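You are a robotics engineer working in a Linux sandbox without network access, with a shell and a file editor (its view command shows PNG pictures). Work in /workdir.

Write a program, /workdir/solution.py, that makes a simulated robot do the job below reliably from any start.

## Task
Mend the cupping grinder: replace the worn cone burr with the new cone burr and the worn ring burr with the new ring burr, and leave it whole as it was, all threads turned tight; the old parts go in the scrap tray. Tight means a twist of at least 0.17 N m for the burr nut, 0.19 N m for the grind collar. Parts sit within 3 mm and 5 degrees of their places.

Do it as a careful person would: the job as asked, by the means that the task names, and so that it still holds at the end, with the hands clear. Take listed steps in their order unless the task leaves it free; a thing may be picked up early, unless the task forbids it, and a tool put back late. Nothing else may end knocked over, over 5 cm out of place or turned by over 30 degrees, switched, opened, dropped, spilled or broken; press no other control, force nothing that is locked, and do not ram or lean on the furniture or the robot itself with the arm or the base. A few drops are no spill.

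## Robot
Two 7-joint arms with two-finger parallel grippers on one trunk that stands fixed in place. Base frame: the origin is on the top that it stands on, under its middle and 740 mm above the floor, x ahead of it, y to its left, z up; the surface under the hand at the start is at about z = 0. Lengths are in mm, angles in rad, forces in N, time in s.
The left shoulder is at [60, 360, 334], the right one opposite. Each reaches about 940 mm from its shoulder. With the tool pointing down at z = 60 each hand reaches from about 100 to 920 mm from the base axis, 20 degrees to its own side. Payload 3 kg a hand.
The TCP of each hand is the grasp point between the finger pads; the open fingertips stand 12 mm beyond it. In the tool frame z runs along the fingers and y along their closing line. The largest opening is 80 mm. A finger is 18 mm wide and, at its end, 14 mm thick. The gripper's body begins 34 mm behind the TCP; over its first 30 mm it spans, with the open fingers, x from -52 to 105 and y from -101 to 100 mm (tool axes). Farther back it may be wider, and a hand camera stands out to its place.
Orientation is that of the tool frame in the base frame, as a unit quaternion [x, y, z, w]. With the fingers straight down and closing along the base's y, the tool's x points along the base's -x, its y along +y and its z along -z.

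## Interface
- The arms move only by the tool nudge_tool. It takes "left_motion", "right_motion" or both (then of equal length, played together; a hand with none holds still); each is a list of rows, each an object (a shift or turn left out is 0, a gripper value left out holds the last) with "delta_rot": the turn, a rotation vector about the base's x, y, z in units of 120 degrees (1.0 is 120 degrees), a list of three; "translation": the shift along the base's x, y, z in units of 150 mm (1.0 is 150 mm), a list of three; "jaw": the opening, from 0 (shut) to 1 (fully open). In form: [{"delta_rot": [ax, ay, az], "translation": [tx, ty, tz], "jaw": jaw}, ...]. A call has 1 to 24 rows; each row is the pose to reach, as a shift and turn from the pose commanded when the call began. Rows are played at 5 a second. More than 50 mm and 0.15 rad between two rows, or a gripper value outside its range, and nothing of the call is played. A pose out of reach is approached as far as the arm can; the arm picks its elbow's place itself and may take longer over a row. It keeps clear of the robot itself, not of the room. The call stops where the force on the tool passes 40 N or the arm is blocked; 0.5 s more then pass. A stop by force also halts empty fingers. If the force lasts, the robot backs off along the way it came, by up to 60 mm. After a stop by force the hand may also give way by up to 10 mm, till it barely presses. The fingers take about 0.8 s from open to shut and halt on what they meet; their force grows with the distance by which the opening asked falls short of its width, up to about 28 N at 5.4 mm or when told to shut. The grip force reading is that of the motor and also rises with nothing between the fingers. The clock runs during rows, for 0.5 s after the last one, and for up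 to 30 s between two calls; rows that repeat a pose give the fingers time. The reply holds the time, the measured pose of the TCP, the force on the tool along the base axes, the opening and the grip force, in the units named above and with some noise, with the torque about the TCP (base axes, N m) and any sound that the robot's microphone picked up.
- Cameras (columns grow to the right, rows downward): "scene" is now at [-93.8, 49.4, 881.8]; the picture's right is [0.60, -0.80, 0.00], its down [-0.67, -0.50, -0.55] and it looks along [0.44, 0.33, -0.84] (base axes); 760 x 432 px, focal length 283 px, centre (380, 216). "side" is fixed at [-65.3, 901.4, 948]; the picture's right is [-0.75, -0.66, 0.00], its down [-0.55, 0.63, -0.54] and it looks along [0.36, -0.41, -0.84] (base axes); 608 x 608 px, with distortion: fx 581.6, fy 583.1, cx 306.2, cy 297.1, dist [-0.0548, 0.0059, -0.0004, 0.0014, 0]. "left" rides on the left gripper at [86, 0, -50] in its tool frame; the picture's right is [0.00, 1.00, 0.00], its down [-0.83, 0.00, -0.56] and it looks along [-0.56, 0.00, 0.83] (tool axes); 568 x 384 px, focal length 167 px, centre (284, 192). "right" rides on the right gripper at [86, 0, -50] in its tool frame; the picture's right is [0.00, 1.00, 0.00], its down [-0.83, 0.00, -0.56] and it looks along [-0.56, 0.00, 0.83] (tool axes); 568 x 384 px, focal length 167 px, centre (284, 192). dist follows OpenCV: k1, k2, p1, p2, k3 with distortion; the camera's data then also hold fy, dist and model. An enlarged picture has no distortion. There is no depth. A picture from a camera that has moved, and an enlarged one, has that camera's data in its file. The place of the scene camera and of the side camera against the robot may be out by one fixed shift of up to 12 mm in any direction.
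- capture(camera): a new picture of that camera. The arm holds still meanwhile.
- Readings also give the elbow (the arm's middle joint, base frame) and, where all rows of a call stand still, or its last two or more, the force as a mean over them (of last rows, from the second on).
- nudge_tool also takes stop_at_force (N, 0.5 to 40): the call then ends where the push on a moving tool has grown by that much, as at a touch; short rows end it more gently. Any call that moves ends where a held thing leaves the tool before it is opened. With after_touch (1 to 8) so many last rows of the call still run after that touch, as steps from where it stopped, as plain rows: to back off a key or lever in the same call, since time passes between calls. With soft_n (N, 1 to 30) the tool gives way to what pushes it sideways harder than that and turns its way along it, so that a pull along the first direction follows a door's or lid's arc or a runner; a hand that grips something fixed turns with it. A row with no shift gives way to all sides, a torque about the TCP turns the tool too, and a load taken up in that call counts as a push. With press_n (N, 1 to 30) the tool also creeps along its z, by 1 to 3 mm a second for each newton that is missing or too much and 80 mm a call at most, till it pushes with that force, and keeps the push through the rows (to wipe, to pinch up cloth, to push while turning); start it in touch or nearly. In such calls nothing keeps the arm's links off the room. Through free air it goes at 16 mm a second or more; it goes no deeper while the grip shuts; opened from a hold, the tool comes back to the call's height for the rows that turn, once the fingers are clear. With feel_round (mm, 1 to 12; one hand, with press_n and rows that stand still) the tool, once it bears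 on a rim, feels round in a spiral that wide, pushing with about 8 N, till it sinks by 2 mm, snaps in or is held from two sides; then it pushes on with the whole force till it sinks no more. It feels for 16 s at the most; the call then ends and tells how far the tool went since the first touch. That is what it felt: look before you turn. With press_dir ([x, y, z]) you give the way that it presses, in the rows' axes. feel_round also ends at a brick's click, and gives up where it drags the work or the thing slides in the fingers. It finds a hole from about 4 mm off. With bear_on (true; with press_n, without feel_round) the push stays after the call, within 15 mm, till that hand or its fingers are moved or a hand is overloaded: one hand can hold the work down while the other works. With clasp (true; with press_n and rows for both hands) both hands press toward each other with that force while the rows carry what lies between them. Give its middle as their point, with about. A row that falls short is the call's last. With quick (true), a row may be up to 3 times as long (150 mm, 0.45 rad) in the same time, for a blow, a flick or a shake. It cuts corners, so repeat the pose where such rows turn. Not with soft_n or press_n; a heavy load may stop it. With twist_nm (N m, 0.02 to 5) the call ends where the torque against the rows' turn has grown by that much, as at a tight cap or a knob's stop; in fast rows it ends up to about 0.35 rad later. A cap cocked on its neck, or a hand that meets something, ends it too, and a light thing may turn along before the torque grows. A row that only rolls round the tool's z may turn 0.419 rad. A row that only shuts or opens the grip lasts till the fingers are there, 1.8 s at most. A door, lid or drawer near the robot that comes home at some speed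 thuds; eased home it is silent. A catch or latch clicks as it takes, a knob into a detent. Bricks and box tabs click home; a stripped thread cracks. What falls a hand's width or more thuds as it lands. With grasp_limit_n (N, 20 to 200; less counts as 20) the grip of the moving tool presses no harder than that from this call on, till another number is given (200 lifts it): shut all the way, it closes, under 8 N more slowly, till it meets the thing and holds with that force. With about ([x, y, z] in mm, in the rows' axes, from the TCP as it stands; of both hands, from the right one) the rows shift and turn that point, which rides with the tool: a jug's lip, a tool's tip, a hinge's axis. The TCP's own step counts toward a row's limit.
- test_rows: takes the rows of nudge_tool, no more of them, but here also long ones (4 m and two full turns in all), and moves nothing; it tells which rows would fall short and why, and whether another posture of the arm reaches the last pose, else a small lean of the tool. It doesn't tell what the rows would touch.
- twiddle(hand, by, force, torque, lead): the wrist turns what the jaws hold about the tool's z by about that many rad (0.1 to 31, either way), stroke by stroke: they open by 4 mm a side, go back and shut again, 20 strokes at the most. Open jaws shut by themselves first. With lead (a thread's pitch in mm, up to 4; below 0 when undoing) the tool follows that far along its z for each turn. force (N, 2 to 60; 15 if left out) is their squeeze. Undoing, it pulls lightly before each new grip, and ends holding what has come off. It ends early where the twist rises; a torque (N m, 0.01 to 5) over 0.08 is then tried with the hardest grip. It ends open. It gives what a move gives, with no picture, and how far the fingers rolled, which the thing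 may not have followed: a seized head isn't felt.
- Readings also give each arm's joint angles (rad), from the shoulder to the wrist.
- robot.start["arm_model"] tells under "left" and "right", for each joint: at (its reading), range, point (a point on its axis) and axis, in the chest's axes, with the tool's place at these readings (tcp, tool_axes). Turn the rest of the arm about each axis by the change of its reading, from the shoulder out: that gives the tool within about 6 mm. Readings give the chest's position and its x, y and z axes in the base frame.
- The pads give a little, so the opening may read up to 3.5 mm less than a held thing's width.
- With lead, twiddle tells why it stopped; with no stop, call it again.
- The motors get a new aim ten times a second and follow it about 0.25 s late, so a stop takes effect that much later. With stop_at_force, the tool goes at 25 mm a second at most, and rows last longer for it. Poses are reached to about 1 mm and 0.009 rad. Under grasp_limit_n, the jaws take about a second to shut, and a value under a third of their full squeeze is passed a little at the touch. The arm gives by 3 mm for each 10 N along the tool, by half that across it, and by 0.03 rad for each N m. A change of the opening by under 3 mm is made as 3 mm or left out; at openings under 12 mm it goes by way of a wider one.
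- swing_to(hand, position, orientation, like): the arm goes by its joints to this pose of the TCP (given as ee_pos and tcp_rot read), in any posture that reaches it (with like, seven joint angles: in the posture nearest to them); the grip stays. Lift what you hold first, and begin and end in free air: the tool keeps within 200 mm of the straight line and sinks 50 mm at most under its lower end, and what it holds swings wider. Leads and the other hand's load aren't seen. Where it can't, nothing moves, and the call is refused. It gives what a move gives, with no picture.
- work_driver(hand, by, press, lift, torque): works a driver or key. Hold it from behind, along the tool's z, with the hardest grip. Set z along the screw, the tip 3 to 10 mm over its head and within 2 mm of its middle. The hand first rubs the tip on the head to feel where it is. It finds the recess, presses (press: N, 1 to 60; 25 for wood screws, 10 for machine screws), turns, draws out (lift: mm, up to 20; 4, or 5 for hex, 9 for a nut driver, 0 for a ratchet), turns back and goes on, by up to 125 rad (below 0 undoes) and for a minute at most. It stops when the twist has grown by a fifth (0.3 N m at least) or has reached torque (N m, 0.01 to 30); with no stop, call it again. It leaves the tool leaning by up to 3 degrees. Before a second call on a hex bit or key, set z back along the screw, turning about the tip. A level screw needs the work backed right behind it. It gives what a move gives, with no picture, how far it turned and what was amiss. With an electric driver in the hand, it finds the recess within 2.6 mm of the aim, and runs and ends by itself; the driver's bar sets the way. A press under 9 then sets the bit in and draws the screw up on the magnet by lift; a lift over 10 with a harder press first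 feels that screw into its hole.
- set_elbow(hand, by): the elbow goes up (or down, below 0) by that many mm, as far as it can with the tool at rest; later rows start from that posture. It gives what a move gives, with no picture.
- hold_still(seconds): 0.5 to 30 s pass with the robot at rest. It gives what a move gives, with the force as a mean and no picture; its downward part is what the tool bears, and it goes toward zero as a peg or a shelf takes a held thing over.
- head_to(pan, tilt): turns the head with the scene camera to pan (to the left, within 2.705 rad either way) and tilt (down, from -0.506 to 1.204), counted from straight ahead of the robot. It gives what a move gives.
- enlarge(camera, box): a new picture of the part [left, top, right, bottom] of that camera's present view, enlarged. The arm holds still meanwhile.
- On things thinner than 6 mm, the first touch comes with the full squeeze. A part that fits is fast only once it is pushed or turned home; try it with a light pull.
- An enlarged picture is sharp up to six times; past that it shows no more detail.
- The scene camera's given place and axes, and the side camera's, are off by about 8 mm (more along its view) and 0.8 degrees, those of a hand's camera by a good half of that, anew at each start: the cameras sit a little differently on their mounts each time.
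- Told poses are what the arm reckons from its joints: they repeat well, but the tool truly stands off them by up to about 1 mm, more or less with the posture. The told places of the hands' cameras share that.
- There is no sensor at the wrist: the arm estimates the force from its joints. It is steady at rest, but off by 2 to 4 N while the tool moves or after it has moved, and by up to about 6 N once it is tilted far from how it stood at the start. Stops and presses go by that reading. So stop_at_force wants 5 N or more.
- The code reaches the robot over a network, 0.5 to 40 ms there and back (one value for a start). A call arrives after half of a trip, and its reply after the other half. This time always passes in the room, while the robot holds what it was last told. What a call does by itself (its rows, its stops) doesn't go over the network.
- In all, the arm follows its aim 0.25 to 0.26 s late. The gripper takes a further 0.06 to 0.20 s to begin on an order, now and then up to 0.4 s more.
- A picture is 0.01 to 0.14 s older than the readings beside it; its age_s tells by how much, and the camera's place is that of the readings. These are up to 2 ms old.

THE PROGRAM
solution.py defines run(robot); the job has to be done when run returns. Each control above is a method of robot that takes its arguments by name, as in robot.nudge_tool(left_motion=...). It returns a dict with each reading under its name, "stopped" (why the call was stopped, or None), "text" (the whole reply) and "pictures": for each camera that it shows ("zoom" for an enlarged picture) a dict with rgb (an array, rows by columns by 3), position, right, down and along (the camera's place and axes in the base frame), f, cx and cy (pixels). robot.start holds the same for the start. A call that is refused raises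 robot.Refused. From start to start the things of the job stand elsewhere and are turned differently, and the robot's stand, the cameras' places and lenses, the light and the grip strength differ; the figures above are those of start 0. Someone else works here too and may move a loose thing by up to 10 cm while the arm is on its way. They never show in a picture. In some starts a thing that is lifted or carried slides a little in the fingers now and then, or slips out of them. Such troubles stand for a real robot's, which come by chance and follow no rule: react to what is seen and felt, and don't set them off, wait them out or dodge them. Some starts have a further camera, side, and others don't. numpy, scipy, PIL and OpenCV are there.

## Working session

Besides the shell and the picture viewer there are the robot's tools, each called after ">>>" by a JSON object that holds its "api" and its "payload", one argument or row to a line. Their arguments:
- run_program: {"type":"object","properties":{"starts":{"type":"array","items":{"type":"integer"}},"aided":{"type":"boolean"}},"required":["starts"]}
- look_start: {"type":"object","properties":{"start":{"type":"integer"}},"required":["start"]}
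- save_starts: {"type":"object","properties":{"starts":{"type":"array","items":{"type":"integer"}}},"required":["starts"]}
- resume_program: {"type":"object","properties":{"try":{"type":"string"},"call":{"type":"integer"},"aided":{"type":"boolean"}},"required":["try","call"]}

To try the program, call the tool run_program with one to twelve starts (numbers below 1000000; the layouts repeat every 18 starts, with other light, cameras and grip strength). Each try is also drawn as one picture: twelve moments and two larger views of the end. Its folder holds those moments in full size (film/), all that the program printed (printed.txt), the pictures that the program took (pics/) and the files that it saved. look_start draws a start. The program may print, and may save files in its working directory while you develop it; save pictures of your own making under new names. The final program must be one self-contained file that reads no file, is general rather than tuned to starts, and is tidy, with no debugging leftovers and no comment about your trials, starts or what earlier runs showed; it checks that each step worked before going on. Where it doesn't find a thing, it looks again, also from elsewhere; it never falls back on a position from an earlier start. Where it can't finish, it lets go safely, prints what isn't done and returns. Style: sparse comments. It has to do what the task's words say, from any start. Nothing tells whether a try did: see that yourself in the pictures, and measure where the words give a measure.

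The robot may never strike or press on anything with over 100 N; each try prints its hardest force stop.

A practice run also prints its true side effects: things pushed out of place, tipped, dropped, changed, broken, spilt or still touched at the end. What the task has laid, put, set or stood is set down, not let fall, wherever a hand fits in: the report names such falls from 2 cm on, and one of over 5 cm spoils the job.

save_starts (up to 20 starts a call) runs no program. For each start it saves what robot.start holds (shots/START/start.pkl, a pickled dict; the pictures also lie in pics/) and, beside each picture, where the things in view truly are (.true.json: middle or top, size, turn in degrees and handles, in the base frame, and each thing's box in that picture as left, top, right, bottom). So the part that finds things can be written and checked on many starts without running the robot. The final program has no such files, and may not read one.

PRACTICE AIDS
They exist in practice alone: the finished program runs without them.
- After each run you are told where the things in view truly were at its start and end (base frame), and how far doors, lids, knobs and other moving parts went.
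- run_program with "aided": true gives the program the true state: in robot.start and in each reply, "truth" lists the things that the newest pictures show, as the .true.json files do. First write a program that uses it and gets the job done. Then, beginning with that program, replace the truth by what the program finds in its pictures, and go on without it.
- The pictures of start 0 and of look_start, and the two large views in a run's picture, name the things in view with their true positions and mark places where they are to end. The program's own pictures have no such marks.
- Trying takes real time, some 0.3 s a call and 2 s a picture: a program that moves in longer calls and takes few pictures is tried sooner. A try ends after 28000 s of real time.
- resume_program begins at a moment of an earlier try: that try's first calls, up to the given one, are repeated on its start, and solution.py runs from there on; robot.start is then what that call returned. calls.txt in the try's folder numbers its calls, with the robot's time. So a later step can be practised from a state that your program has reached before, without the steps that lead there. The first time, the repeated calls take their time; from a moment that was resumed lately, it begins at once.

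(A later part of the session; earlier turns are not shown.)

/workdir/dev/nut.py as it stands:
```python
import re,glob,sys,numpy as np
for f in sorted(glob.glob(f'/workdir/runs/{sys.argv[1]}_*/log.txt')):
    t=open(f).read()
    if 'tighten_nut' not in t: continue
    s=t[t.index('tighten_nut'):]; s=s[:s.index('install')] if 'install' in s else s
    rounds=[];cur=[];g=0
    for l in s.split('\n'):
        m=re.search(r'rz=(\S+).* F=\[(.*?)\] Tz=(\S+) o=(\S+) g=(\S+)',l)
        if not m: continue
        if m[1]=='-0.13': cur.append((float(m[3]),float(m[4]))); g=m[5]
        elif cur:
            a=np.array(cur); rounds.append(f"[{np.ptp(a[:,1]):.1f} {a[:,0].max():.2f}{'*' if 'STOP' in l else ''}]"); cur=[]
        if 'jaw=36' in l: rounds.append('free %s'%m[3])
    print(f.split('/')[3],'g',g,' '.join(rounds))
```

>>> {"api": "run_program", "payload": {
  "starts": [161,162,163,164,165,166,167,168,169,170,171,172],
  "aided": true
}}

```text
start 161: the program ran to its end; ended at 729 s after 505 calls; force stops 0; side effects: none; picture: runs/034_start161/film.png
truly, at the start (base frame, mm): new cone burr middle [96.0, 157.0, 11.0], turned 14.0 degrees; new ring burr middle [252.0, 314.0, 11.0], turned -56.0 degrees; bean hopper middle [306.0, 150.0, 196.0], turned -90.0 degrees; hopper lid middle [306.0, 150.0, 245.0], turned -90.0 degrees; grind collar middle [306.0, 150.0, 144.0], turned -90.0 degrees; scrap tray top [247.0, -154.0, 4.0], turned -111.0 degrees
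truly, at the end (base frame, mm): new cone burr middle [306.0, 150.0, 140.0], turned -91.0 degrees; new ring burr middle [305.0, 150.0, 140.0], turned -90.0 degrees; bean hopper middle [306.0, 150.0, 196.0], turned -46.0 degrees; hopper lid middle [306.0, 150.0, 245.0], turned -165.0 degrees; grind collar middle [306.0, 150.0, 144.0], turned 36.0 degrees; worn cone burr middle [257.0, -126.0, 15.0], turned -120.0 degrees; worn ring burr middle [235.0, -173.0, 15.0], turned 15.0 degrees; scrap tray top [247.0, -153.0, 4.0], turned -111.0 degrees
FINISHED 500 calls, real 1301

start 162: the program ran to its end; ended at 787 s after 519 calls; force stops 0; side effects: none; picture: runs/034_start162/film.png
truly, at the start (base frame, mm): new cone burr middle [181.0, 697.0, 11.0], turned -49.0 degrees; new ring burr middle [368.0, 563.0, 11.0], turned 19.0 degrees; bean hopper middle [356.0, 400.0, 196.0], turned -90.0 degrees; hopper lid middle [356.0, 400.0, 245.0], turned -90.0 degrees; grind collar middle [356.0, 400.0, 144.0], turned -90.0 degrees; scrap tray top [320.0, 207.0, 4.0], turned -73.0 degrees; grinder leaflet middle [616.0, 430.0, 133.0], turned -98.0 degrees
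truly, at the end (base frame, mm): new cone burr middle [356.0, 400.0, 140.0], turned -78.0 degrees; new ring burr middle [356.0, 399.0, 140.0], turned -88.0 degrees; bean hopper middle [356.0, 400.0, 196.0], turned 179.0 degrees; hopper lid middle [356.0, 399.0, 245.0], turned -72.0 degrees; grind collar middle [356.0, 400.0, 144.0], turned 102.0 degrees; worn cone burr middle [328.0, 173.0, 15.0], turned 179.0 degrees; worn ring burr middle [308.0, 219.0, 15.0], turned 75.0 degrees; scrap tray top [320.0, 207.0, 4.0], turned -73.0 degrees
FINISHED 514 calls, real 1324 #407 stopped in row 2 (left hand): it sank and bears again, or is held from two sides; the comm; #424 stopped in row 2 (left hand): it sank and bears again, or is held from two sides; the comm

start 163: the program ran to its end; ended at 798 s after 525 calls; force stops 0; side effects: none; picture: runs/034_start163/film.png
truly, at the start (base frame, mm): new cone burr middle [297.0, 242.0, 11.0], turned 117.0 degrees; new ring burr middle [221.0, 179.0, 11.0], turned -25.0 degrees; bean hopper middle [306.0, 50.0, 196.0], turned -90.0 degrees; hopper lid middle [306.0, 50.0, 245.0], turned -90.0 degrees; grind collar middle [306.0, 50.0, 144.0], turned -90.0 degrees; scrap tray top [237.0, -217.0, 4.0], turned -59.0 degrees; grinder leaflet middle [522.0, 153.0, 133.0], turned -100.0 degrees
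truly, at the end (base frame, mm): new cone burr middle [306.0, 50.0, 140.0], turned 82.0 degrees; new ring burr middle [306.0, 50.0, 140.0], turned -90.0 degrees; bean hopper middle [307.0, 50.0, 196.0], turned -59.0 degrees; hopper lid middle [307.0, 51.0, 245.0], turned -101.0 degrees; grind collar middle [306.0, 50.0, 144.0], turned 163.0 degrees; worn cone burr middle [253.0, -242.0, 15.0], turned 74.0 degrees; worn ring burr middle [229.0, -196.0, 15.0], turned 137.0 degrees; scrap tray top [237.0, -217.0, 4.0], turned -59.0 degrees
FINISHED 523 calls, real 1399 #235 something slipped from the left hand; #235 recover worn cone burr; #280 something slipped from the right hand; #280 recover new cone burr

start 164: the program ran to its end; ended at 799 s after 543 calls; force stops 0; side effects: none; picture: runs/034_start164/film.png
truly, at the start (base frame, mm): new cone burr middle [221.0, 166.0, 11.0], turned 61.0 degrees; new ring burr middle [195.0, 332.0, 11.0], turned 26.0 degrees; bean hopper middle [306.0, 50.0, 196.0], turned -90.0 degrees; hopper lid middle [306.0, 50.0, 245.0], turned -90.0 degrees; grind collar middle [306.0, 50.0, 144.0], turned -90.0 degrees; scrap tray top [295.0, -187.0, 4.0], turned -93.0 degrees; grinder leaflet middle [496.0, -48.0, 133.0], turned -94.0 degrees
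truly, at the end (base frame, mm): new cone burr middle [306.0, 50.0, 140.0], turned -75.0 degrees; new ring burr middle [306.0, 50.0, 140.0], turned 89.0 degrees; bean hopper middle [307.0, 50.0, 196.0], turned -89.0 degrees; hopper lid middle [306.0, 50.0, 245.0], turned -90.0 degrees; grind collar middle [306.0, 50.0, 144.0], turned 151.0 degrees; worn cone burr middle [298.0, -157.0, 15.0], turned 60.0 degrees; worn ring burr middle [286.0, -208.0, 15.0], turned 120.0 degrees; scrap tray top [295.0, -187.0, 4.0], turned -93.0 degrees
FINISHED 534 calls, real 1325

start 165: the program ran to its end; ended at 2407 s after 1675 calls; force stops 0; side effects: none; picture: runs/034_start165/film.png
truly, at the start (base frame, mm): new cone burr middle [124.0, 158.0, 11.0], turned -179.0 degrees; new ring burr middle [264.0, 195.0, 11.0], turned -73.0 degrees; bean hopper middle [306.0, 50.0, 196.0], turned -90.0 degrees; hopper lid middle [306.0, 50.0, 245.0], turned -90.0 degrees; grind collar middle [306.0, 50.0, 144.0], turned -90.0 degrees; scrap tray top [292.0, -187.0, 4.0], turned -109.0 degrees; grinder leaflet middle [484.0, 136.0, 133.0], turned -85.0 degrees
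truly, at the end (base frame, mm): new cone burr middle [306.0, 50.0, 140.0], turned 9.0 degrees; new ring burr middle [264.0, 195.0, 11.0], turned -73.0 degrees; bean hopper middle [407.0, -330.0, 42.0], turned -45.0 degrees; hopper lid middle [487.0, -211.0, 14.0], turned -135.0 degrees; burr nut middle [306.0, 50.0, 158.0], turned 117.0 degrees; grind collar middle [147.0, 70.0, 21.0], turned -40.0 degrees; worn cone burr middle [304.0, -160.0, 15.0], turned -150.0 degrees; worn ring burr middle [279.0, -207.0, 15.0], turned 90.0 degrees; scrap tray top [292.0, -187.0, 4.0], turned -109.0 degrees
FAILED Trouble('the burr nut does not get tight') 1669 calls, real 3931 #463 the burr nut does not get tight; #463 recover burr nut; #744 the burr nut does not get tight; #744 recover burr nut; #855 the burr nut does not come off; #855 recover burr nut; #1065 the burr nut does not get tight; #1065 recover burr nut; #1341 the burr nut does not get tight; #1341 recover burr nut; #1452 the burr nut does not come off; #1452 recover burr nut; #1663 the burr nut does not get tight

start 166: the program ran to its end; ended at 721 s after 488 calls; force stops 0; side effects: none; picture: runs/034_start166/film.png
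truly, at the start (base frame, mm): new cone burr middle [454.0, 126.0, 11.0], turned -130.0 degrees; new ring burr middle [311.0, 246.0, 11.0], turned 123.0 degrees; bean hopper middle [356.0, 100.0, 196.0], turned -90.0 degrees; hopper lid middle [356.0, 100.0, 245.0], turned -90.0 degrees; grind collar middle [356.0, 100.0, 144.0], turned -90.0 degrees; scrap tray top [342.0, -199.0, 4.0], turned -114.0 degrees
truly, at the end (base frame, mm): new cone burr middle [356.0, 100.0, 140.0], turned -131.0 degrees; new ring burr middle [357.0, 100.0, 140.0], turned 89.0 degrees; bean hopper middle [357.0, 100.0, 196.0], turned -60.0 degrees; hopper lid middle [357.0, 100.0, 245.0], turned 135.0 degrees; grind collar middle [356.0, 100.0, 144.0], turned 17.0 degrees; worn cone burr middle [331.0, -226.0, 15.0], turned 120.0 degrees; worn ring burr middle [354.0, -181.0, 15.0], turned -45.0 degrees; scrap tray top [342.0, -199.0, 4.0], turned -114.0 degrees
FINISHED 488 calls, real 1211

start 167: the program ran to its end; ended at 785 s after 516 calls; force stops 0; side effects: none; picture: runs/034_start167/film.png
truly, at the start (base frame, mm): new cone burr middle [280.0, 305.0, 11.0], turned -77.0 degrees; new ring burr middle [167.0, 455.0, 11.0], turned -27.0 degrees; bean hopper middle [356.0, 100.0, 196.0], turned -90.0 degrees; hopper lid middle [356.0, 100.0, 245.0], turned -90.0 degrees; grind collar middle [356.0, 100.0, 144.0], turned -90.0 degrees; scrap tray top [392.0, -239.0, 4.0], turned -64.0 degrees
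truly, at the end (base frame, mm): new cone burr middle [356.0, 100.0, 140.0], turned -167.0 degrees; new ring burr middle [357.0, 100.0, 140.0], turned 89.0 degrees; bean hopper middle [356.0, 100.0, 196.0], turned -30.0 degrees; hopper lid middle [356.0, 100.0, 245.0], turned -90.0 degrees; grind collar middle [356.0, 100.0, 144.0], turned 160.0 degrees; worn cone burr middle [406.0, -265.0, 15.0], turned -179.0 degrees; worn ring burr middle [388.0, -219.0, 15.0], turned -165.0 degrees; scrap tray top [392.0, -239.0, 4.0], turned -64.0 degrees
FINISHED 515 calls, real 1292

start 168: the program ran to its end; ended at 731 s after 492 calls; force stops 0; side effects: none; picture: runs/034_start168/film.png
truly, at the start (base frame, mm): new cone burr middle [250.0, 151.0, 11.0], turned -173.0 degrees; new ring burr middle [405.0, 105.0, 11.0], turned -103.0 degrees; bean hopper middle [356.0, 0.0, 196.0], turned -90.0 degrees; hopper lid middle [356.0, 0.0, 245.0], turned -90.0 degrees; grind collar middle [356.0, 0.0, 144.0], turned -90.0 degrees; scrap tray top [219.0, -202.0, 4.0], turned -69.0 degrees; grinder leaflet middle [586.0, 26.0, 133.0], turned -97.0 degrees
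truly, at the end (base frame, mm): new cone burr middle [356.0, 0.0, 140.0], turned -8.0 degrees; new ring burr middle [357.0, 0.0, 140.0], turned -90.0 degrees; bean hopper middle [356.0, 0.0, 196.0], turned -88.0 degrees; hopper lid middle [356.0, 0.0, 245.0], turned -90.0 degrees; grind collar middle [356.0, 0.0, 144.0], turned 33.0 degrees; worn cone burr middle [229.0, -230.0, 15.0], turned 15.0 degrees; worn ring burr middle [206.0, -182.0, 15.0], turned 165.0 degrees; scrap tray top [219.0, -202.0, 4.0], turned -69.0 degrees
FINISHED 489 calls, real 1218

start 169: the program ran to its end; ended at 732 s after 493 calls; force stops 0; side effects: none; picture: runs/034_start169/film.png
truly, at the start (base frame, mm): new cone burr middle [353.0, 357.0, 11.0], turned -109.0 degrees; new ring burr middle [371.0, 287.0, 11.0], turned 148.0 degrees; bean hopper middle [356.0, 100.0, 196.0], turned -90.0 degrees; hopper lid middle [356.0, 100.0, 245.0], turned -90.0 degrees; grind collar middle [356.0, 100.0, 144.0], turned -90.0 degrees; scrap tray top [219.0, -216.0, 4.0], turned -93.0 degrees; grinder leaflet middle [582.0, 185.0, 133.0], turned -95.0 degrees
truly, at the end (base frame, mm): new cone burr middle [356.0, 100.0, 140.0], turned -35.0 degrees; new ring burr middle [356.0, 99.0, 140.0], turned 90.0 degrees; bean hopper middle [357.0, 100.0, 196.0], turned -105.0 degrees; hopper lid middle [357.0, 100.0, 245.0], turned -135.0 degrees; grind collar middle [356.0, 100.0, 144.0], turned 58.0 degrees; worn cone burr middle [216.0, -247.0, 15.0], turned -105.0 degrees; worn ring burr middle [225.0, -195.0, 15.0], turned -60.0 degrees; scrap tray top [219.0, -216.0, 4.0], turned -93.0 degrees
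FINISHED 490 calls, real 1236 #403 stopped in row 2 (right hand): it sank and bears again, or is held from two sides; the com

start 170: the program ran to its end; ended at 735 s after 489 calls; force stops 0; side effects: none; picture: runs/034_start170/film.png
truly, at the start (base frame, mm): new cone burr middle [303.0, 245.0, 11.0], turned 163.0 degrees; new ring burr middle [204.0, 256.0, 11.0], turned 71.0 degrees; bean hopper middle [306.0, 50.0, 196.0], turned -90.0 degrees; hopper lid middle [306.0, 50.0, 245.0], turned -90.0 degrees; grind collar middle [306.0, 50.0, 144.0], turned -90.0 degrees; scrap tray top [191.0, -250.0, 4.0], turned -124.0 degrees; grinder leaflet middle [508.0, -74.0, 133.0], turned -81.0 degrees
truly, at the end (base frame, mm): new cone burr middle [306.0, 50.0, 140.0], turned 87.0 degrees; new ring burr middle [306.0, 50.0, 140.0], turned 89.0 degrees; bean hopper middle [306.0, 50.0, 196.0], turned -90.0 degrees; hopper lid middle [306.0, 51.0, 245.0], turned -90.0 degrees; grind collar middle [306.0, 50.0, 144.0], turned 76.0 degrees; worn cone burr middle [185.0, -284.0, 15.0], turned 105.0 degrees; worn ring burr middle [201.0, -231.0, 15.0], turned -135.0 degrees; scrap tray top [191.0, -250.0, 4.0], turned -124.0 degrees
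FINISHED 487 calls, real 1244

start 171: the program ran to its end; ended at 710 s after 481 calls; force stops 0; side effects: none; picture: runs/034_start171/film.png
truly, at the start (base frame, mm): new cone burr middle [235.0, 125.0, 11.0], turned -164.0 degrees; new ring burr middle [402.0, 293.0, 11.0], turned -27.0 degrees; bean hopper middle [356.0, 0.0, 196.0], turned -90.0 degrees; hopper lid middle [356.0, 0.0, 245.0], turned -90.0 degrees; grind collar middle [356.0, 0.0, 144.0], turned -90.0 degrees; scrap tray top [284.0, -196.0, 4.0], turned -91.0 degrees; grinder leaflet middle [579.0, -66.0, 133.0], turned -85.0 degrees
truly, at the end (base frame, mm): new cone burr middle [356.0, 0.0, 140.0], turned 30.0 degrees; new ring burr middle [356.0, 0.0, 140.0], turned -91.0 degrees; bean hopper middle [357.0, 0.0, 196.0], turned -135.0 degrees; hopper lid middle [356.0, 0.0, 245.0], turned 75.0 degrees; grind collar middle [356.0, 0.0, 144.0], turned -149.0 degrees; worn cone burr middle [283.0, -226.0, 15.0], turned 150.0 degrees; worn ring burr middle [291.0, -179.0, 15.0], turned -60.0 degrees; scrap tray top [284.0, -196.0, 4.0], turned -91.0 degrees
FINISHED 479 calls, real 1270

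start 172: the program ran to its end; ended at 786 s after 500 calls; force stops 1, the hardest at 40 N; side effects: none; picture: runs/034_start172/film.png
truly, at the start (base frame, mm): new cone burr middle [365.0, 124.0, 11.0], turned -67.0 degrees; new ring burr middle [230.0, 135.0, 11.0], turned -27.0 degrees; bean hopper middle [356.0, 0.0, 196.0], turned -90.0 degrees; hopper lid middle [356.0, 0.0, 245.0], turned -90.0 degrees; grind collar middle [356.0, 0.0, 144.0], turned -90.0 degrees; scrap tray top [330.0, -184.0, 4.0], turned -67.0 degrees
truly, at the end (base frame, mm): new cone burr middle [356.0, 0.0, 140.0], turned -157.0 degrees; new ring burr middle [356.0, 0.0, 140.0], turned 90.0 degrees; bean hopper middle [356.0, 0.0, 196.0], turned 31.0 degrees; hopper lid middle [357.0, 0.0, 245.0], turned -57.0 degrees; grind collar middle [356.0, 0.0, 144.0], turned 66.0 degrees; worn cone burr middle [318.0, -158.0, 15.0], turned -121.0 degrees; worn ring burr middle [341.0, -206.0, 15.0], turned -90.0 degrees; scrap tray top [330.0, -184.0, 4.0], turned -67.0 degrees
FINISHED 496 calls, real 1319 #114 something slipped from the left hand; #114 recover grind collar; #128 stopped in row 2 (left hand): the force on the tool passed its limit at 40 N (the readings; #223 something slipped from the left hand; #223 recover burr nut; #239 something slipped from the left hand; #239 recover worn cone burr
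```

```bash
cd /workdir; python3 dev/nut.py 034; grep -n -m1 -B45 -A40 "^tighten_nut" runs/034_start165/log.txt | cut -c1-170
```

```text
034_start161 g 28 [0.0 0.29] free 0.02 [0.4 0.62] free 0.14 [0.4 0.47] free 0.08 [0.4 0.36]
034_start162 g 38 [0.0 0.14] free -0.01 [0.4 0.33] free 0.05 [0.4 0.32] free 0.03 [0.4 0.31]
034_start163 g 41 [0.1 0.15] free 0.06 [0.4 0.48] free 0.09 [0.4 0.47] free 0.06 [0.4 0.44]
034_start164 g 41 [0.0 0.34] free 0.16 [0.4 0.50] free 0.12 [0.4 0.57] free 0.35 [0.4 0.75]
034_start165 g 42 [0.0 0.02] free 0.02 [0.3 0.32] free 0.16 [0.2 0.40] free -0.07 [0.3 0.25] free -0.18 [0.2 0.40] free -0.12 [0.2 0.42] free -0.04 [0.2 0.36] free -0.04 [0.2 0.41] free 0.10 [0.2 0.25] free -0.08 [0.3 0.30] free -0.10 [0.2 0.34] free 0.10
034_start166 g 43 [0.1 -0.02] free -0.04 [0.6 0.40] free -0.03 [0.4 0.30] free 0.06 [0.4 0.37]
034_start167 g 35 [0.0 0.08] free 0.00 [0.6 0.28] free -0.09 [0.6 0.27] free -0.04 [0.6 0.27]
034_start168 g 28 [0.0 -0.01] free -0.07 [0.4 0.22] free -0.01 [0.4 0.20] free -0.09 [0.4 0.20]
034_start169 g 39 [0.0 0.18] free 0.16 [0.6 0.52] free 0.05 [0.3 0.48] free 0.08 [0.3 0.53]
034_start170 g 29 [0.0 0.13] free -0.05 [0.6 0.28] free 0.02 [0.6 0.22] free -0.07 [0.3 0.23]
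034_start171 g 38 [0.0 0.11] free -0.04 [0.4 0.25] free 0.00 [0.4 0.24] free -0.01 [0.4 0.30]
034_start172 g 27 [0.0 0.02] free 0.00 [0.6 0.30] free 0.03 [0.6 0.25] free -0.11 [0.6 0.17]
336-  #281 t=430 r n5 d=[0.0 0.0 50.0] rz=0.00 p=[306.0 268.9 64.0] yaw=0.79 tilt=0.00 F=[0.2 0.4 0.7] Tz=0.02 o=21.6 g=43 m=0.98  
337-  V282 held burr nut s=0.95 moved=[0.2 -0.3 -0.6] tilt=0.1 (was 0.0) err=[0.3 -0.4 -0.5] [306.0 269.0 57.0] yaw=81 tilt=0 lug=90
338-insert ['right', ''] #282 real=799 cpu=56
339-  #283 t=434 r swing e=[0.9 -0.0 0.5] dq=0.08 q=[1.20 -0.10 -0.17 2.40 -0.02 0.84 -1.57] p=[307.1 49.8 251.0] yaw=2.62 tilt=0.01 F=[-0.3 1.5 -0.4] Tz=-0.10 o=21.6 g=4
340-  #284 t=435 r swing e=[0.9 -0.1 0.5] dq=0.06 q=[1.19 -0.00 -0.16 2.45 0.00 0.70 -1.59] p=[307.1 49.7 201.0] yaw=2.62 tilt=0.00 F=[-1.1 0.5 -1.0] Tz=0.01 o=21.6 g=42 
341-  V285 held burr nut s=0.99 moved=[0.5 0.1 -0.2] tilt=0.3 (was 0.3) err=[0.9 0.3 -0.7] [307.0 50.0 194.0] yaw=-174 tilt=0 lug=-165
342-  #286 t=437 r n5 d=[0.0 0.0 0.0] rz=1.76 p=[306.2 49.5 200.5] yaw=-1.91 tilt=0.00 F=[-0.7 -0.3 0.2] Tz=0.16 o=21.6 g=42 m=0.30  
343-  #287 t=438 r n1 d=[-0.1 -0.7 -20.2] rz=-0.00 p=[306.4 48.8 180.8] yaw=-1.91 tilt=0.00 F=[-1.0 0.8 0.8] Tz=0.20 o=21.6 g=41 m=0.29  
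344-  #288 t=440 r n10 d=[0.0 0.0 -19.0] rz=0.00 stop_=7 p=[305.8 49.7 173.0] yaw=-1.91 tilt=0.01 F=[-0.4 1.3 1.2] Tz=0.15 o=21.6 g=41 m=0.29 TOUCH 
345-screw_on ['right', 'burr nut', '[306.3 49.8 151.0]'] #288 real=820 cpu=56
346-  #289 t=443 r n13 d=[0.4 -0.4 -1.0] rz=-5.13 p=[306.2 49.8 172.0] yaw=-0.76 tilt=0.00 F=[-3.1 3.9 1.6] Tz=0.03 o=21.6 g=42 m=0.30  
347-  #290 t=444 r n2 d=[0.0 0.0 0.0] rz=0.00 jaw=36 p=[307.1 48.7 171.9] yaw=-0.76 tilt=0.00 F=[-0.7 1.1 1.5] Tz=0.07 o=35.6 g=0 m=0.31  
348-  #291 t=447 r n13 d=[0.0 0.0 0.0] rz=5.12 p=[306.7 48.4 171.7] yaw=-1.91 tilt=0.00 F=[-0.1 1.4 0.1] Tz=-0.02 o=35.6 g=0 m=0.31  
349-  #292 t=448 r n1 d=[0.1 0.5 -0.9] rz=0.01 p=[306.9 49.1 170.9] yaw=-1.91 tilt=0.01 F=[-0.3 1.6 0.1] Tz=0.00 o=35.6 g=0 m=0.32  
350-  #293 t=449 r n2 d=[0.0 0.0 0.0] rz=0.00 jaw=0 p=[305.5 49.6 171.6] yaw=-1.91 tilt=0.01 F=[-3.5 3.0 0.9] Tz=0.03 o=21.9 g=42 m=0.32  
351-  #294 t=452 r n13 d=[0.0 0.0 -1.0] rz=-5.11 p=[306.3 49.8 170.5] yaw=-0.73 tilt=0.00 F=[-2.9 4.4 1.3] Tz=-0.03 o=21.9 g=42 m=0.32  
352-  #295 t=453 r n2 d=[0.0 0.0 0.0] rz=0.00 jaw=36 p=[307.1 48.7 170.6] yaw=-0.73 tilt=0.00 F=[0.2 1.8 1.2] Tz=-0.11 o=35.9 g=0 m=0.32  
353-  #296 t=456 r n13 d=[0.0 0.0 0.0] rz=5.11 p=[307.4 48.9 169.6] yaw=-1.90 tilt=0.00 F=[-1.4 0.4 -0.6] Tz=-0.08 o=35.9 g=0 m=0.31  
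354-  #297 t=457 r n1 d=[0.0 0.0 0.0] rz=0.01 p=[307.2 48.9 170.1] yaw=-1.90 tilt=0.00 F=[-1.8 0.7 -0.6] Tz=-0.09 o=35.9 g=0 m=0.31  
355-  #298 t=458 r n2 d=[0.0 0.0 0.0] rz=0.00 jaw=0 p=[305.8 49.3 170.0] yaw=-1.90 tilt=0.00 F=[-4.7 1.9 -0.1] Tz=-0.12 o=22.1 g=42 m=0.31  
356-  #299 t=461 r n13 d=[0.0 0.0 -1.0] rz=-5.11 p=[306.3 49.5 169.1] yaw=-0.73 tilt=0.00 F=[1.1 4.6 1.0] Tz=-0.02 o=22.1 g=42 m=0.30  
357-  #300 t=462 r n2 d=[0.0 0.0 0.0] rz=0.00 jaw=36 p=[306.4 49.5 169.1] yaw=-0.73 tilt=0.00 F=[1.9 0.9 1.1] Tz=0.03 o=36.2 g=0 m=0.30  
358-  #301 t=466 r n13 d=[0.0 0.0 0.0] rz=5.12 p=[306.9 48.8 169.2] yaw=-1.89 tilt=0.01 F=[-1.1 1.0 0.5] Tz=0.02 o=36.2 g=0 m=0.31  
359-  #302 t=466 r n1 d=[0.0 0.0 0.0] rz=0.01 p=[306.6 49.0 169.4] yaw=-1.88 tilt=0.01 F=[-1.4 0.7 0.1] Tz=0.05 o=36.2 g=0 m=0.30  
360-  #303 t=468 r n2 d=[0.0 0.0 0.0] rz=0.00 jaw=0 p=[305.6 49.2 169.2] yaw=-1.88 tilt=0.00 F=[-3.5 1.5 0.3] Tz=0.06 o=21.9 g=42 m=0.30  
361-  #304 t=471 r n13 d=[0.0 0.0 -1.0] rz=-5.12 p=[306.4 49.4 168.7] yaw=-0.73 tilt=0.00 F=[-2.6 3.3 2.2] Tz=0.01 o=21.9 g=42 m=0.32  
362-  #305 t=472 r n2 d=[0.0 0.0 0.0] rz=0.00 jaw=36 p=[307.3 49.6 168.5] yaw=-0.73 tilt=0.00 F=[-0.8 1.5 1.4] Tz=-0.02 o=35.9 g=0 m=0.32  
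363-  #306 t=475 r n13 d=[0.0 0.0 0.0] rz=5.11 p=[307.2 49.1 167.8] yaw=-1.89 tilt=0.00 F=[-1.2 0.6 1.6] Tz=-0.21 o=35.9 g=0 m=0.32  
364-  #307 t=476 r n1 d=[0.0 0.0 0.0] rz=0.01 p=[307.4 49.0 167.8] yaw=-1.89 tilt=0.00 F=[-1.6 0.4 1.9] Tz=-0.15 o=35.9 g=0 m=0.32  
365-  #308 t=477 r n2 d=[0.0 0.0 0.0] rz=0.00 jaw=0 p=[305.8 49.2 167.7] yaw=-1.89 tilt=0.00 F=[-5.6 1.6 1.7] Tz=-0.09 o=21.6 g=43 m=0.32  
366-  #309 t=480 r n13 d=[0.0 0.0 -1.0] rz=-5.10 p=[306.2 49.4 166.8] yaw=-0.71 tilt=0.00 F=[-2.5 4.2 1.4] Tz=-0.08 o=21.6 g=42 m=0.31  
367-  #310 t=481 r n2 d=[0.0 0.0 0.0] rz=0.00 jaw=36 p=[307.4 49.8 166.7] yaw=-0.71 tilt=0.00 F=[-0.3 1.2 1.4] Tz=-0.07 o=35.6 g=0 m=0.31  
368-  #311 t=484 r n13 d=[0.0 0.0 0.0] rz=5.11 p=[306.5 49.5 166.7] yaw=-1.87 tilt=0.01 F=[-0.7 0.3 0.2] Tz=0.04 o=35.6 g=0 m=0.32  
369-  #312 t=485 r n1 d=[0.0 0.0 0.0] rz=0.01 p=[306.5 49.5 166.7] yaw=-1.87 tilt=0.01 F=[-0.6 0.3 0.2] Tz=0.03 o=35.6 g=0 m=0.32  
370-  #313 t=486 r n2 d=[0.0 0.0 0.0] rz=0.00 jaw=0 p=[305.6 49.6 166.9] yaw=-1.87 tilt=0.00 F=[-2.7 1.3 0.6] Tz=0.04 o=21.9 g=43 m=0.32  
371-  #314 t=489 r n13 d=[0.0 0.0 -1.0] rz=-5.10 p=[305.9 50.0 165.9] yaw=-0.68 tilt=0.00 F=[-3.2 4.0 0.8] Tz=-0.06 o=21.9 g=42 m=0.33  
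372-  #315 t=490 r n2 d=[0.0 0.0 0.0] rz=0.00 jaw=36 p=[307.1 48.8 165.8] yaw=-0.69 tilt=0.00 F=[-0.6 1.8 0.6] Tz=-0.06 o=35.9 g=0 m=0.33  
373-  #316 t=493 r n13 d=[0.0 0.0 0.0] rz=5.09 p=[307.4 48.8 166.2] yaw=-1.87 tilt=0.01 F=[-0.8 -0.1 0.7] Tz=0.01 o=35.9 g=0 m=0.32  
374-  #317 t=494 r n1 d=[0.0 0.0 0.0] rz=0.01 p=[307.4 48.8 166.3] yaw=-1.87 tilt=0.01 F=[-0.6 -0.2 0.4] Tz=0.01 o=35.9 g=0 m=0.32  
375-  #318 t=495 r n2 d=[0.0 0.0 0.0] rz=0.00 jaw=0 p=[305.6 49.6 166.2] yaw=-1.87 tilt=0.01 F=[-4.9 1.1 0.4] Tz=0.07 o=21.9 g=42 m=0.32  
376-  #319 t=498 r n11 d=[0.0 0.0 -0.9] rz=-4.50 p=[306.3 49.9 165.7] yaw=-0.08 tilt=0.00 F=[0.4 3.9 0.9] Tz=0.11 o=21.9 g=42 m=0.57  
377-  #320 t=499 r n2 d=[0.0 0.0 0.0] rz=0.00 jaw=36 p=[307.3 49.0 165.5] yaw=-0.08 tilt=0.00 F=[-0.1 1.0 0.7] Tz=0.14 o=35.9 g=0 m=0.57  
378-  #321 t=502 r n11 d=[0.0 0.0 0.0] rz=4.49 p=[306.6 49.5 165.1] yaw=-1.87 tilt=0.01 F=[0.4 1.2 -0.5] Tz=-0.03 o=35.9 g=0 m=0.33  
379-  #322 t=503 r n1 d=[0.0 0.0 0.0] rz=0.01 p=[307.0 49.3 165.4] yaw=-1.87 tilt=0.01 F=[0.1 1.0 -0.4] Tz=-0.03 o=35.9 g=0 m=0.32  
380-  #323 t=504 r n2 d=[0.0 0.0 0.0] rz=0.00 jaw=0 p=[305.7 49.5 165.2] yaw=-1.86 tilt=0.00 F=[-2.6 2.0 -0.2] Tz=-0.01 o=21.9 g=42 m=0.32  
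381:tighten_nut ['right', '[306.3 49.8 151.0]'] #323 real=920 cpu=56
382-  #324 t=505 r n1 d=[0.0 0.0 0.0] rz=-0.13 p=[305.6 49.5 165.2] yaw=-2.00 tilt=0.00 F=[-1.9 4.0 -1.2] Tz=-0.20 o=21.9 g=42 m=0.46  
383-  #325 t=506 r n1 d=[0.0 0.0 0.0] rz=-0.13 p=[305.6 49.5 165.2] yaw=-2.13 tilt=0.00 F=[-2.3 3.9 -0.8] Tz=-0.17 o=21.9 g=43 m=0.57  
384-  #326 t=506 r n1 d=[0.0 0.0 0.0] rz=-0.13 p=[305.6 49.5 165.2] yaw=-2.25 tilt=0.01 F=[-1.7 3.5 0.1] Tz=-0.16 o=21.9 g=43 m=0.57  
385-  #327 t=507 r n1 d=[0.0 0.0 0.0] rz=-0.13 p=[305.5 49.6 165.1] yaw=-2.39 tilt=0.01 F=[-1.5 4.3 -0.3] Tz=-0.06 o=21.9 g=42 m=0.57  
386-  #328 t=508 r n1 d=[0.0 0.0 0.0] rz=-0.13 p=[305.5 49.6 165.1] yaw=-2.52 tilt=0.01 F=[-1.7 3.6 -1.2] Tz=0.02 o=21.9 g=42 m=0.57  
387-  #329 t=508 r n1 d=[0.0 0.0 0.0] rz=-0.13 p=[305.4 49.6 165.1] yaw=-2.64 tilt=0.01 F=[-2.4 4.0 -0.5] Tz=0.00 o=21.9 g=42 m=0.57  
388-  #330 t=509 r n1 d=[0.0 0.0 0.0] rz=-0.13 p=[305.4 49.7 165.1] yaw=-2.78 tilt=0.01 F=[-2.6 3.6 0.6] Tz=-0.13 o=21.9 g=42 m=0.57  
389-  #331 t=510 r n1 d=[0.0 0.0 0.0] rz=-0.13 p=[305.4 49.7 165.0] yaw=-2.91 tilt=0.01 F=[-2.4 3.2 1.6] Tz=-0.11 o=21.9 g=42 m=0.57  
390-  #332 t=514 r n20 d=[0.0 0.0 -0.5] rz=-2.50 p=[305.6 49.6 164.7] yaw=0.88 tilt=0.01 F=[-3.8 3.3 0.5] Tz=0.27 o=21.9 g=42 m=0.56  
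391-  #333 t=515 r n2 d=[0.0 0.0 0.0] rz=0.00 jaw=36 p=[306.7 49.0 164.7] yaw=0.88 tilt=0.00 F=[-2.2 2.2 0.5] Tz=0.02 o=35.9 g=0 m=0.56  
392-  #334 t=518 r n9 d=[0.0 0.0 0.0] rz=3.53 p=[307.2 49.5 165.0] yaw=-1.88 tilt=0.00 F=[-0.9 1.7 1.2] Tz=-0.02 o=35.9 g=0 m=0.32  
393-  #335 t=518 r n1 d=[0.0 0.0 -0.1] rz=0.01 p=[307.4 49.1 164.5] yaw=-1.87 tilt=0.00 F=[-0.3 1.7 1.2] Tz=0.05 o=35.9 g=0 m=0.32  
394-  #336 t=520 r n2 d=[0.0 0.0 0.0] rz=0.00 jaw=0 p=[305.7 49.6 164.9] yaw=-1.87 tilt=0.01 F=[-4.1 2.2 1.3] Tz=0.05 o=22.1 g=42 m=0.32  
395-  #337 t=520 r n1 d=[0.0 0.0 0.0] rz=-0.13 p=[305.8 49.9 165.3] yaw=-2.00 tilt=0.01 F=[-1.9 3.6 0.2] Tz=0.20 o=21.9 g=42 m=0.45  
396-  #338 t=521 r n1 d=[0.0 0.0 0.0] rz=-0.13 p=[305.5 49.4 165.4] yaw=-2.14 tilt=0.00 F=[-4.0 -0.4 1.9] Tz=-0.03 o=21.6 g=42 m=0.57  
397-  #339 t=522 r n1 d=[0.0 0.0 0.0] rz=-0.13 p=[305.6 49.7 165.3] yaw=-2.25 tilt=0.00 F=[-3.2 2.7 3.8] Tz=0.23 o=21.6 g=42 m=0.57  
398-  #340 t=523 r n1 d=[0.0 0.0 0.0] rz=-0.13 p=[305.5 49.6 165.3] yaw=-2.38 tilt=0.00 F=[-3.0 3.8 0.9] Tz=0.28 o=21.9 g=42 m=0.57  
399-  #341 t=523 r n1 d=[0.0 0.0 0.0] rz=-0.13 p=[305.4 49.7 165.3] yaw=-2.51 tilt=0.00 F=[-3.2 3.2 1.0] Tz=0.14 o=21.9 g=42 m=0.57  
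400-  #342 t=524 r n1 d=[0.0 0.0 0.0] rz=-0.13 p=[306.0 50.1 165.3] yaw=-2.65 tilt=0.00 F=[-4.2 3.0 2.7] Tz=0.07 o=21.6 g=42 m=0.57  
401-  #343 t=525 r n1 d=[0.0 0.0 0.0] rz=-0.13 p=[306.5 50.3 165.2] yaw=-2.77 tilt=0.00 F=[-3.4 1.3 3.3] Tz=0.31 o=21.6 g=42 m=0.57  
402-  #344 t=526 r n1 d=[0.0 0.0 0.0] rz=-0.13 p=[307.0 50.3 165.1] yaw=-2.90 tilt=0.01 F=[0.4 2.3 1.9] Tz=0.32 o=21.9 g=42 m=0.57  
403-  #345 t=527 r n2 d=[0.0 0.0 0.0] rz=0.00 jaw=36 p=[307.0 49.0 165.1] yaw=-2.91 tilt=0.01 F=[-0.1 0.2 -0.2] Tz=0.16 o=35.9 g=0 m=0.57  
404-  #346 t=528 r n3 d=[0.0 0.0 0.0] rz=1.04 p=[306.8 49.3 164.8] yaw=-1.87 tilt=0.00 F=[0.0 0.7 0.7] Tz=0.10 o=35.9 g=0 m=0.32  
405-  #347 t=528 r n1 d=[0.0 0.0 0.0] rz=0.01 p=[306.9 49.3 164.9] yaw=-1.86 tilt=0.00 F=[0.0 0.6 0.7] Tz=0.09 o=35.9 g=0 m=0.31  
406-  #348 t=530 r n2 d=[0.0 0.0 0.0] rz=0.00 jaw=0 p=[306.0 49.4 164.7] yaw=-1.86 tilt=0.00 F=[-2.1 0.2 1.6] Tz=0.16 o=22.1 g=42 m=0.31  
407-  #349 t=530 r n1 d=[0.0 0.0 0.0] rz=-0.13 p=[305.8 49.1 164.7] yaw=-1.99 tilt=0.00 F=[-4.2 1.6 2.3] Tz=0.10 o=22.1 g=42 m=0.43  
408-  #350 t=531 r n1 d=[0.0 0.0 0.0] rz=-0.13 p=[305.9 49.6 164.7] yaw=-2.12 tilt=0.00 F=[-3.9 1.5 1.5] Tz=0.04 o=21.9 g=42 m=0.57  
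409-  #351 t=532 r n1 d=[0.0 0.0 0.0] rz=-0.13 p=[305.7 49.4 164.6] yaw=-2.25 tilt=0.00 F=[-4.8 0.6 2.6] Tz=0.21 o=21.9 g=42 m=0.57  
410-  #352 t=532 r n1 d=[0.0 0.0 0.0] rz=-0.13 p=[305.9 49.7 164.6] yaw=-2.37 tilt=0.00 F=[-3.7 2.9 1.5] Tz=0.40 o=22.1 g=42 m=0.57  
411-  #353 t=533 r n1 d=[0.0 0.0 0.0] rz=-0.13 p=[305.9 49.6 164.5] yaw=-2.51 tilt=0.00 F=[-3.8 4.2 1.0] Tz=0.06 o=22.1 g=42 m=0.57  
412-  #354 t=534 r n1 d=[0.0 0.0 0.0] rz=-0.13 p=[306.0 49.8 164.6] yaw=-2.64 tilt=0.00 F=[-4.5 3.0 0.6] Tz=-0.04 o=21.9 g=42 m=0.57  
413-  #355 t=535 r n1 d=[0.0 0.0 0.0] rz=-0.13 p=[306.2 50.3 164.6] yaw=-2.77 tilt=0.00 F=[-2.7 4.6 0.3] Tz=0.24 o=21.9 g=42 m=0.57  
414-  #356 t=535 r n1 d=[0.0 0.0 0.0] rz=-0.13 p=[306.2 50.3 164.6] yaw=-2.90 tilt=0.00 F=[-3.1 2.1 2.1] Tz=0.19 o=22.1 g=42 m=0.57  
415-  #357 t=540 r n20 d=[0.0 0.0 -0.5] rz=-2.50 p=[305.5 49.7 164.6] yaw=0.88 tilt=0.00 F=[-4.1 -0.5 1.6] Tz=0.13 o=21.9 g=42 m=0.56  
416-  #358 t=542 r n2 d=[0.0 0.0 0.0] rz=0.00 jaw=36 p=[305.5 49.6 164.5] yaw=0.88 tilt=0.00 F=[0.2 0.7 0.4] Tz=-0.07 o=35.6 g=0 m=0.56  
417-  #359 t=544 r n9 d=[0.0 0.0 0.0] rz=3.52 p=[306.8 49.4 164.5] yaw=-1.88 tilt=0.00 F=[0.0 1.1 0.5] Tz=-0.02 o=35.6 g=0 m=0.33  
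418-  #360 t=545 r n1 d=[0.0 0.0 0.5] rz=0.01 p=[306.5 49.4 165.0] yaw=-1.88 tilt=0.00 F=[-0.3 1.1 0.5] Tz=0.00 o=35.6 g=0 m=0.33  
419-  #361 t=546 r n2 d=[0.0 0.0 0.0] rz=0.00 jaw=0 p=[305.7 49.7 165.0] yaw=-1.87 tilt=0.00 F=[-3.5 1.3 1.4] Tz=0.03 o=21.9 g=42 m=0.32  
420-  #362 t=547 r n1 d=[0.0 0.0 0.0] rz=-0.13 p=[305.7 49.6 165.1] yaw=-2.00 tilt=0.00 F=[-2.5 4.3 0.2] Tz=0.06 o=21.9 g=42 m=0.45  
421-  #363 t=548 r n1 d=[0.0 0.0 0.0] rz=-0.13 p=[305.6 49.7 165.2] yaw=-2.13 tilt=0.00 F=[-4.3 2.1 3.3] Tz=-0.04 o=21.9 g=42 m=0.57  
```

```bash
cd /workdir; grep -n -B8 -A42 "#114 t" runs/034_start172/log.txt | cut -c1-260
```

```text
130-  #106 t=155 l n4 d=[0.0 0.0 4.0] rz=0.00 p=[356.0 0.2 160.3] yaw=0.86 tilt=0.01 F=[5.3 -1.0 -7.7] Tz=-0.06 o=58.0 g=27 m=0.31  
131-  #107 t=156 l n1 d=[-0.0 -0.0 -4.0] rz=0.00 p=[356.0 0.2 160.3] yaw=0.86 tilt=0.01 F=[3.3 1.3 -0.3] Tz=-0.07 o=58.0 g=27 m=0.31  
132-  #108 t=157 l n2 d=[0.0 0.0 0.0] rz=0.00 jaw=72 p=[355.7 -0.6 160.4] yaw=0.86 tilt=0.00 F=[1.1 -0.6 0.6] Tz=-0.10 o=72.0 g=0 m=0.32  
133-  #109 t=160 l n13 d=[0.0 0.0 0.0] rz=-5.12 p=[355.6 -0.5 160.6] yaw=2.02 tilt=0.00 F=[1.2 0.3 0.8] Tz=-0.03 o=72.0 g=0 m=0.30  
134-  #110 t=161 l n1 d=[0.0 0.0 0.0] rz=-0.01 p=[355.4 -0.6 160.6] yaw=2.03 tilt=0.00 F=[1.3 0.4 0.8] Tz=-0.01 o=72.0 g=0 m=0.31  
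135-  #111 t=162 l n2 d=[0.0 0.0 0.0] rz=0.00 jaw=0 p=[356.1 -0.2 160.6] yaw=2.02 tilt=0.00 F=[5.5 1.2 0.3] Tz=-0.02 o=57.8 g=27 m=0.30  
136-  #112 t=165 l n13 d=[0.0 0.0 1.6] rz=5.12 p=[355.4 -0.2 162.6] yaw=0.86 tilt=0.00 F=[1.2 0.8 0.5] Tz=-0.03 o=57.8 g=27 m=0.32  
137-  #113 t=167 l n4 d=[0.0 0.0 4.0] rz=0.00 p=[355.5 -0.4 166.3] yaw=0.86 tilt=0.00 F=[0.9 0.7 -0.4] Tz=-0.01 o=57.8 g=27 m=0.32  
138:  #114 t=168 l n5 d=[0.0 0.0 56.4] rz=0.00 p=[354.9 -0.4 207.6] yaw=0.86 tilt=0.00 F=[-0.2 -0.5 -0.5] Tz=-0.09 o=8.0 g=0 m=0.34 STOP stopped in row 4 (left hand): the held thing left the tool; the commanded pose is now the measured one 
139-  TROUBLE something slipped from the left hand
140-recover ['grind collar'] #114 real=266 cpu=14
141-  #115 t=169 l n2 d=[0.0 0.0 0.0] rz=0.00 jaw=21 p=[354.8 -0.6 207.7] yaw=0.86 tilt=0.00 F=[-0.2 -0.6 -0.1] Tz=-0.10 o=21.0 g=0 m=0.34  
142-  #116 t=170 l n4 d=[-0.2 0.0 50.0] rz=0.00 p=[354.5 0.2 257.5] yaw=0.86 tilt=0.00 F=[-0.2 0.7 1.2] Tz=-0.25 o=21.0 g=0 m=0.37  
143-search_grinder ['grind collar', ''] #116 real=268 cpu=14
144-  #117 t=172 l swing e=[-0.4 -0.3 -0.0] dq=0.05 q=[0.80 -0.13 0.09 2.46 0.02 0.81 0.87] p=[355.2 -0.5 248.0] yaw=-0.01 tilt=0.00 F=[0.5 0.4 0.8] Tz=0.12 o=21.0 g=0 m=0.58  
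145-  V118 grind collar n=1771 half=24 s=0.59/0.45 got=[354.4 -0.3 151.0] tilt=1 truth=[356.0 0.0 150.0] yaw=4 tilt=0 err=[-1.6 -0.3 1.0]
146-  #119 t=188 l swing e=[-0.0 -0.1 0.4] dq=0.10 q=[1.60 -0.17 -0.71 2.45 -0.15 0.83 -3.29] p=[355.6 -0.3 248.4] yaw=2.00 tilt=0.00 F=[-0.4 -0.3 1.0] Tz=0.01 o=21.0 g=0 m=0.36  
147-  V120 grind collar n=1771 half=24 s=0.68/0.45 got=[355.8 -1.4 151.1] tilt=1 truth=[356.0 0.0 150.0] yaw=4 tilt=0 err=[-0.2 -1.4 1.1]
148-remove ['grind collar'] #120 real=318 cpu=32
149-take ['grind collar', ''] #120 real=318 cpu=32
150-  #121 t=199 l swing e=[0.5 0.3 -0.2] dq=0.03 q=[0.83 -0.06 0.05 2.48 0.00 0.72 -2.78] p=[356.2 -0.8 213.4] yaw=2.62 tilt=0.00 F=[0.6 0.3 1.7] Tz=-0.02 o=21.0 g=0 m=0.55  
151-  V122 grind collar n=1 half=18 s=0.66/0.4 got=[356.4 -1.0 150.8] tilt=1 truth=[356.0 0.0 150.0] yaw=4 tilt=0 err=[0.4 -1.0 0.8]
152-  #123 t=201 l n2 d=[0.0 0.0 0.0] rz=0.00 jaw=72 p=[356.2 -0.8 213.5] yaw=2.62 tilt=0.00 F=[0.8 0.1 1.8] Tz=-0.02 o=72.4 g=0 m=0.55  
153-  #124 t=202 l n2 d=[0.0 0.0 0.0] rz=-0.57 p=[356.1 -0.9 213.4] yaw=2.04 tilt=0.00 F=[0.1 0.0 1.4] Tz=0.10 o=72.4 g=0 m=0.29  
154-  #125 t=202 l n1 d=[0.1 0.9 -28.3] rz=-0.01 p=[356.0 0.3 184.7] yaw=2.04 tilt=0.00 F=[-0.5 -0.4 0.6] Tz=0.09 o=72.4 g=0 m=0.29  
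155-  #126 t=204 l n6 d=[0.0 0.0 -22.0] rz=0.00 stop_=7 p=[356.2 -0.0 163.5] yaw=2.04 tilt=0.00 F=[-0.4 0.0 1.9] Tz=0.14 o=72.4 g=0 m=0.29  
156-  #127 t=206 l n2 d=[0.0 0.0 0.0] rz=0.00 jaw=0 p=[356.0 -0.1 163.5] yaw=2.04 tilt=0.00 F=[-0.3 0.1 1.9] Tz=0.15 o=57.6 g=27 m=0.29  
157-unscrew ['left', 'grind collar', '[356.1 -0.8 130.3]'] #127 real=339 cpu=33
158-  #128 t=207 l n13 d=[0.0 0.0 1.6] rz=5.13 p=[356.0 -0.1 163.6] yaw=2.14 tilt=0.00 F=[0.9 0.4 1.3] Tz=0.01 o=58.4 g=27 m=0.39 STOP stopped in row 2 (left hand): the force on the tool passed its limit at 40 N (the readings are from after the stop); the 
159-  #129 t=208 l n4 d=[0.0 0.0 4.0] rz=0.00 p=[356.1 -0.1 167.3] yaw=2.14 tilt=0.00 F=[0.8 0.6 -0.4] Tz=-0.19 o=58.4 g=27 m=0.39  
160-  #130 t=210 l n5 d=[0.0 0.0 55.9] rz=0.00 p=[355.9 0.3 223.1] yaw=2.14 tilt=0.00 F=[-0.1 1.4 -0.9] Tz=-0.10 o=58.4 g=27 m=0.38  
161-  V131 held grind collar s=0.70 moved=[-0.4 0.6 0.6] tilt=0.0 (was 0.1) err=[0.0 0.5 0.2] [356.0 0.0 210.0] yaw=5 tilt=0 lug=96
162-lay_aside ['left', ''] #131 real=350 cpu=34
163-  #132 t=213 l swing e=[0.2 0.2 0.1] dq=0.07 q=[0.91 0.45 0.02 1.78 -0.01 0.91 -3.00] p=[455.6 -159.7 203.9] yaw=2.36 tilt=0.00 F=[-0.3 1.0 -0.3] Tz=-0.11 o=58.4 g=27 m=0.65  
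164-  #133 t=214 l swing e=[0.6 -0.2 -0.0] dq=0.07 q=[0.88 0.65 0.04 1.80 -0.04 0.69 -2.98] p=[456.0 -160.1 83.8] yaw=2.36 tilt=0.00 F=[0.4 0.6 0.8] Tz=-0.12 o=58.4 g=27 m=0.66  
165-  V134 held grind collar s=0.83 moved=[-0.4 0.4 0.3] tilt=0.2 (was 0.1) err=[0.0 0.5 -0.2] [456.0 -160.0 70.0] yaw=17 tilt=0 lug=108
166-set_down ['left', '[455.6 -160.2 0.0]'] #134 real=364 cpu=35
167-  #135 t=216 l n1 d=[0.2 -0.3 -24.6] rz=0.00 p=[456.2 -159.6 59.8] yaw=2.36 tilt=0.00 F=[0.1 0.1 1.4] Tz=-0.10 o=58.4 g=27 m=0.65  
168-  #136 t=217 l n6 d=[0.0 0.0 -21.0] rz=0.00 stop_=7 p=[455.8 -160.8 38.2] yaw=2.36 tilt=0.00 F=[-0.1 0.2 0.7] Tz=0.11 o=58.4 g=28 m=0.66  
169-  #137 t=219 l n6 d=[0.0 0.0 -12.0] rz=0.00 stop_=7 p=[455.3 -160.9 34.2] yaw=2.36 tilt=0.00 F=[0.1 0.4 1.3] Tz=0.06 o=58.4 g=28 m=0.66 TOUCH 
170-  #138 t=220 l n2 d=[0.0 0.0 0.0] rz=0.00 jaw=67 p=[455.8 -160.0 34.3] yaw=2.36 tilt=0.00 F=[0.4 0.5 1.2] Tz=0.06 o=67.6 g=0 m=0.66  
171-  #139 t=221 l n4 d=[0.1 -0.0 50.0] rz=0.00 p=[456.1 -160.0 84.0] yaw=2.36 tilt=0.00 F=[0.4 1.1 0.6] Tz=-0.08 o=67.6 g=0 m=0.66  
172-  V140 grind collar n=35 half=18 s=0.71/0.48 got=[455.4 -160.7 20.7] tilt=0 truth=[456.0 -160.0 21.0] yaw=17 tilt=0 err=[-0.6 -0.7 -0.3]
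173-scrap ['worn ring burr'] #140 real=378 cpu=36
174-take ['worn ring burr', ''] #140 real=388 cpu=42
175-  #141 t=231 l swing e=[0.2 -0.3 0.1] dq=0.03 q=[0.83 -0.04 0.05 2.49 0.00 0.69 -2.79] p=[355.8 -0.5 203.6] yaw=2.62 tilt=0.00 F=[1.4 -0.3 -0.3] Tz=-0.09 o=67.6 g=0 m=0.54  
176-  V142 worn ring burr n=1 half=18 s=0.61/0.4 got=[355.3 -0.0 139.9] tilt=1 truth=[356.0 0.0 140.0] yaw=-90 tilt=0 err=[-0.7 -0.0 -0.1]
177-  V142 lugs 90 truth=90.0
178-  #143 t=236 l swing e=[0.3 -0.4 -0.0] dq=0.29 q=[0.76 -0.04 0.13 2.49 0.00 0.70 -0.95] p=[355.7 -0.5 203.5] yaw=-1.84 tilt=0.00 F=[0.3 0.6 1.1] Tz=-0.03 o=67.6 g=0 m=0.55  
179-  V144 worn ring burr n=1 half=18 s=0.59/0.4 got=[355.6 0.1 140.0] tilt=0 truth=[356.0 0.0 140.0] yaw=-90 tilt=0 err=[-0.4 0.1 0.0]
180-  V144 lugs 90 truth=90.0
```

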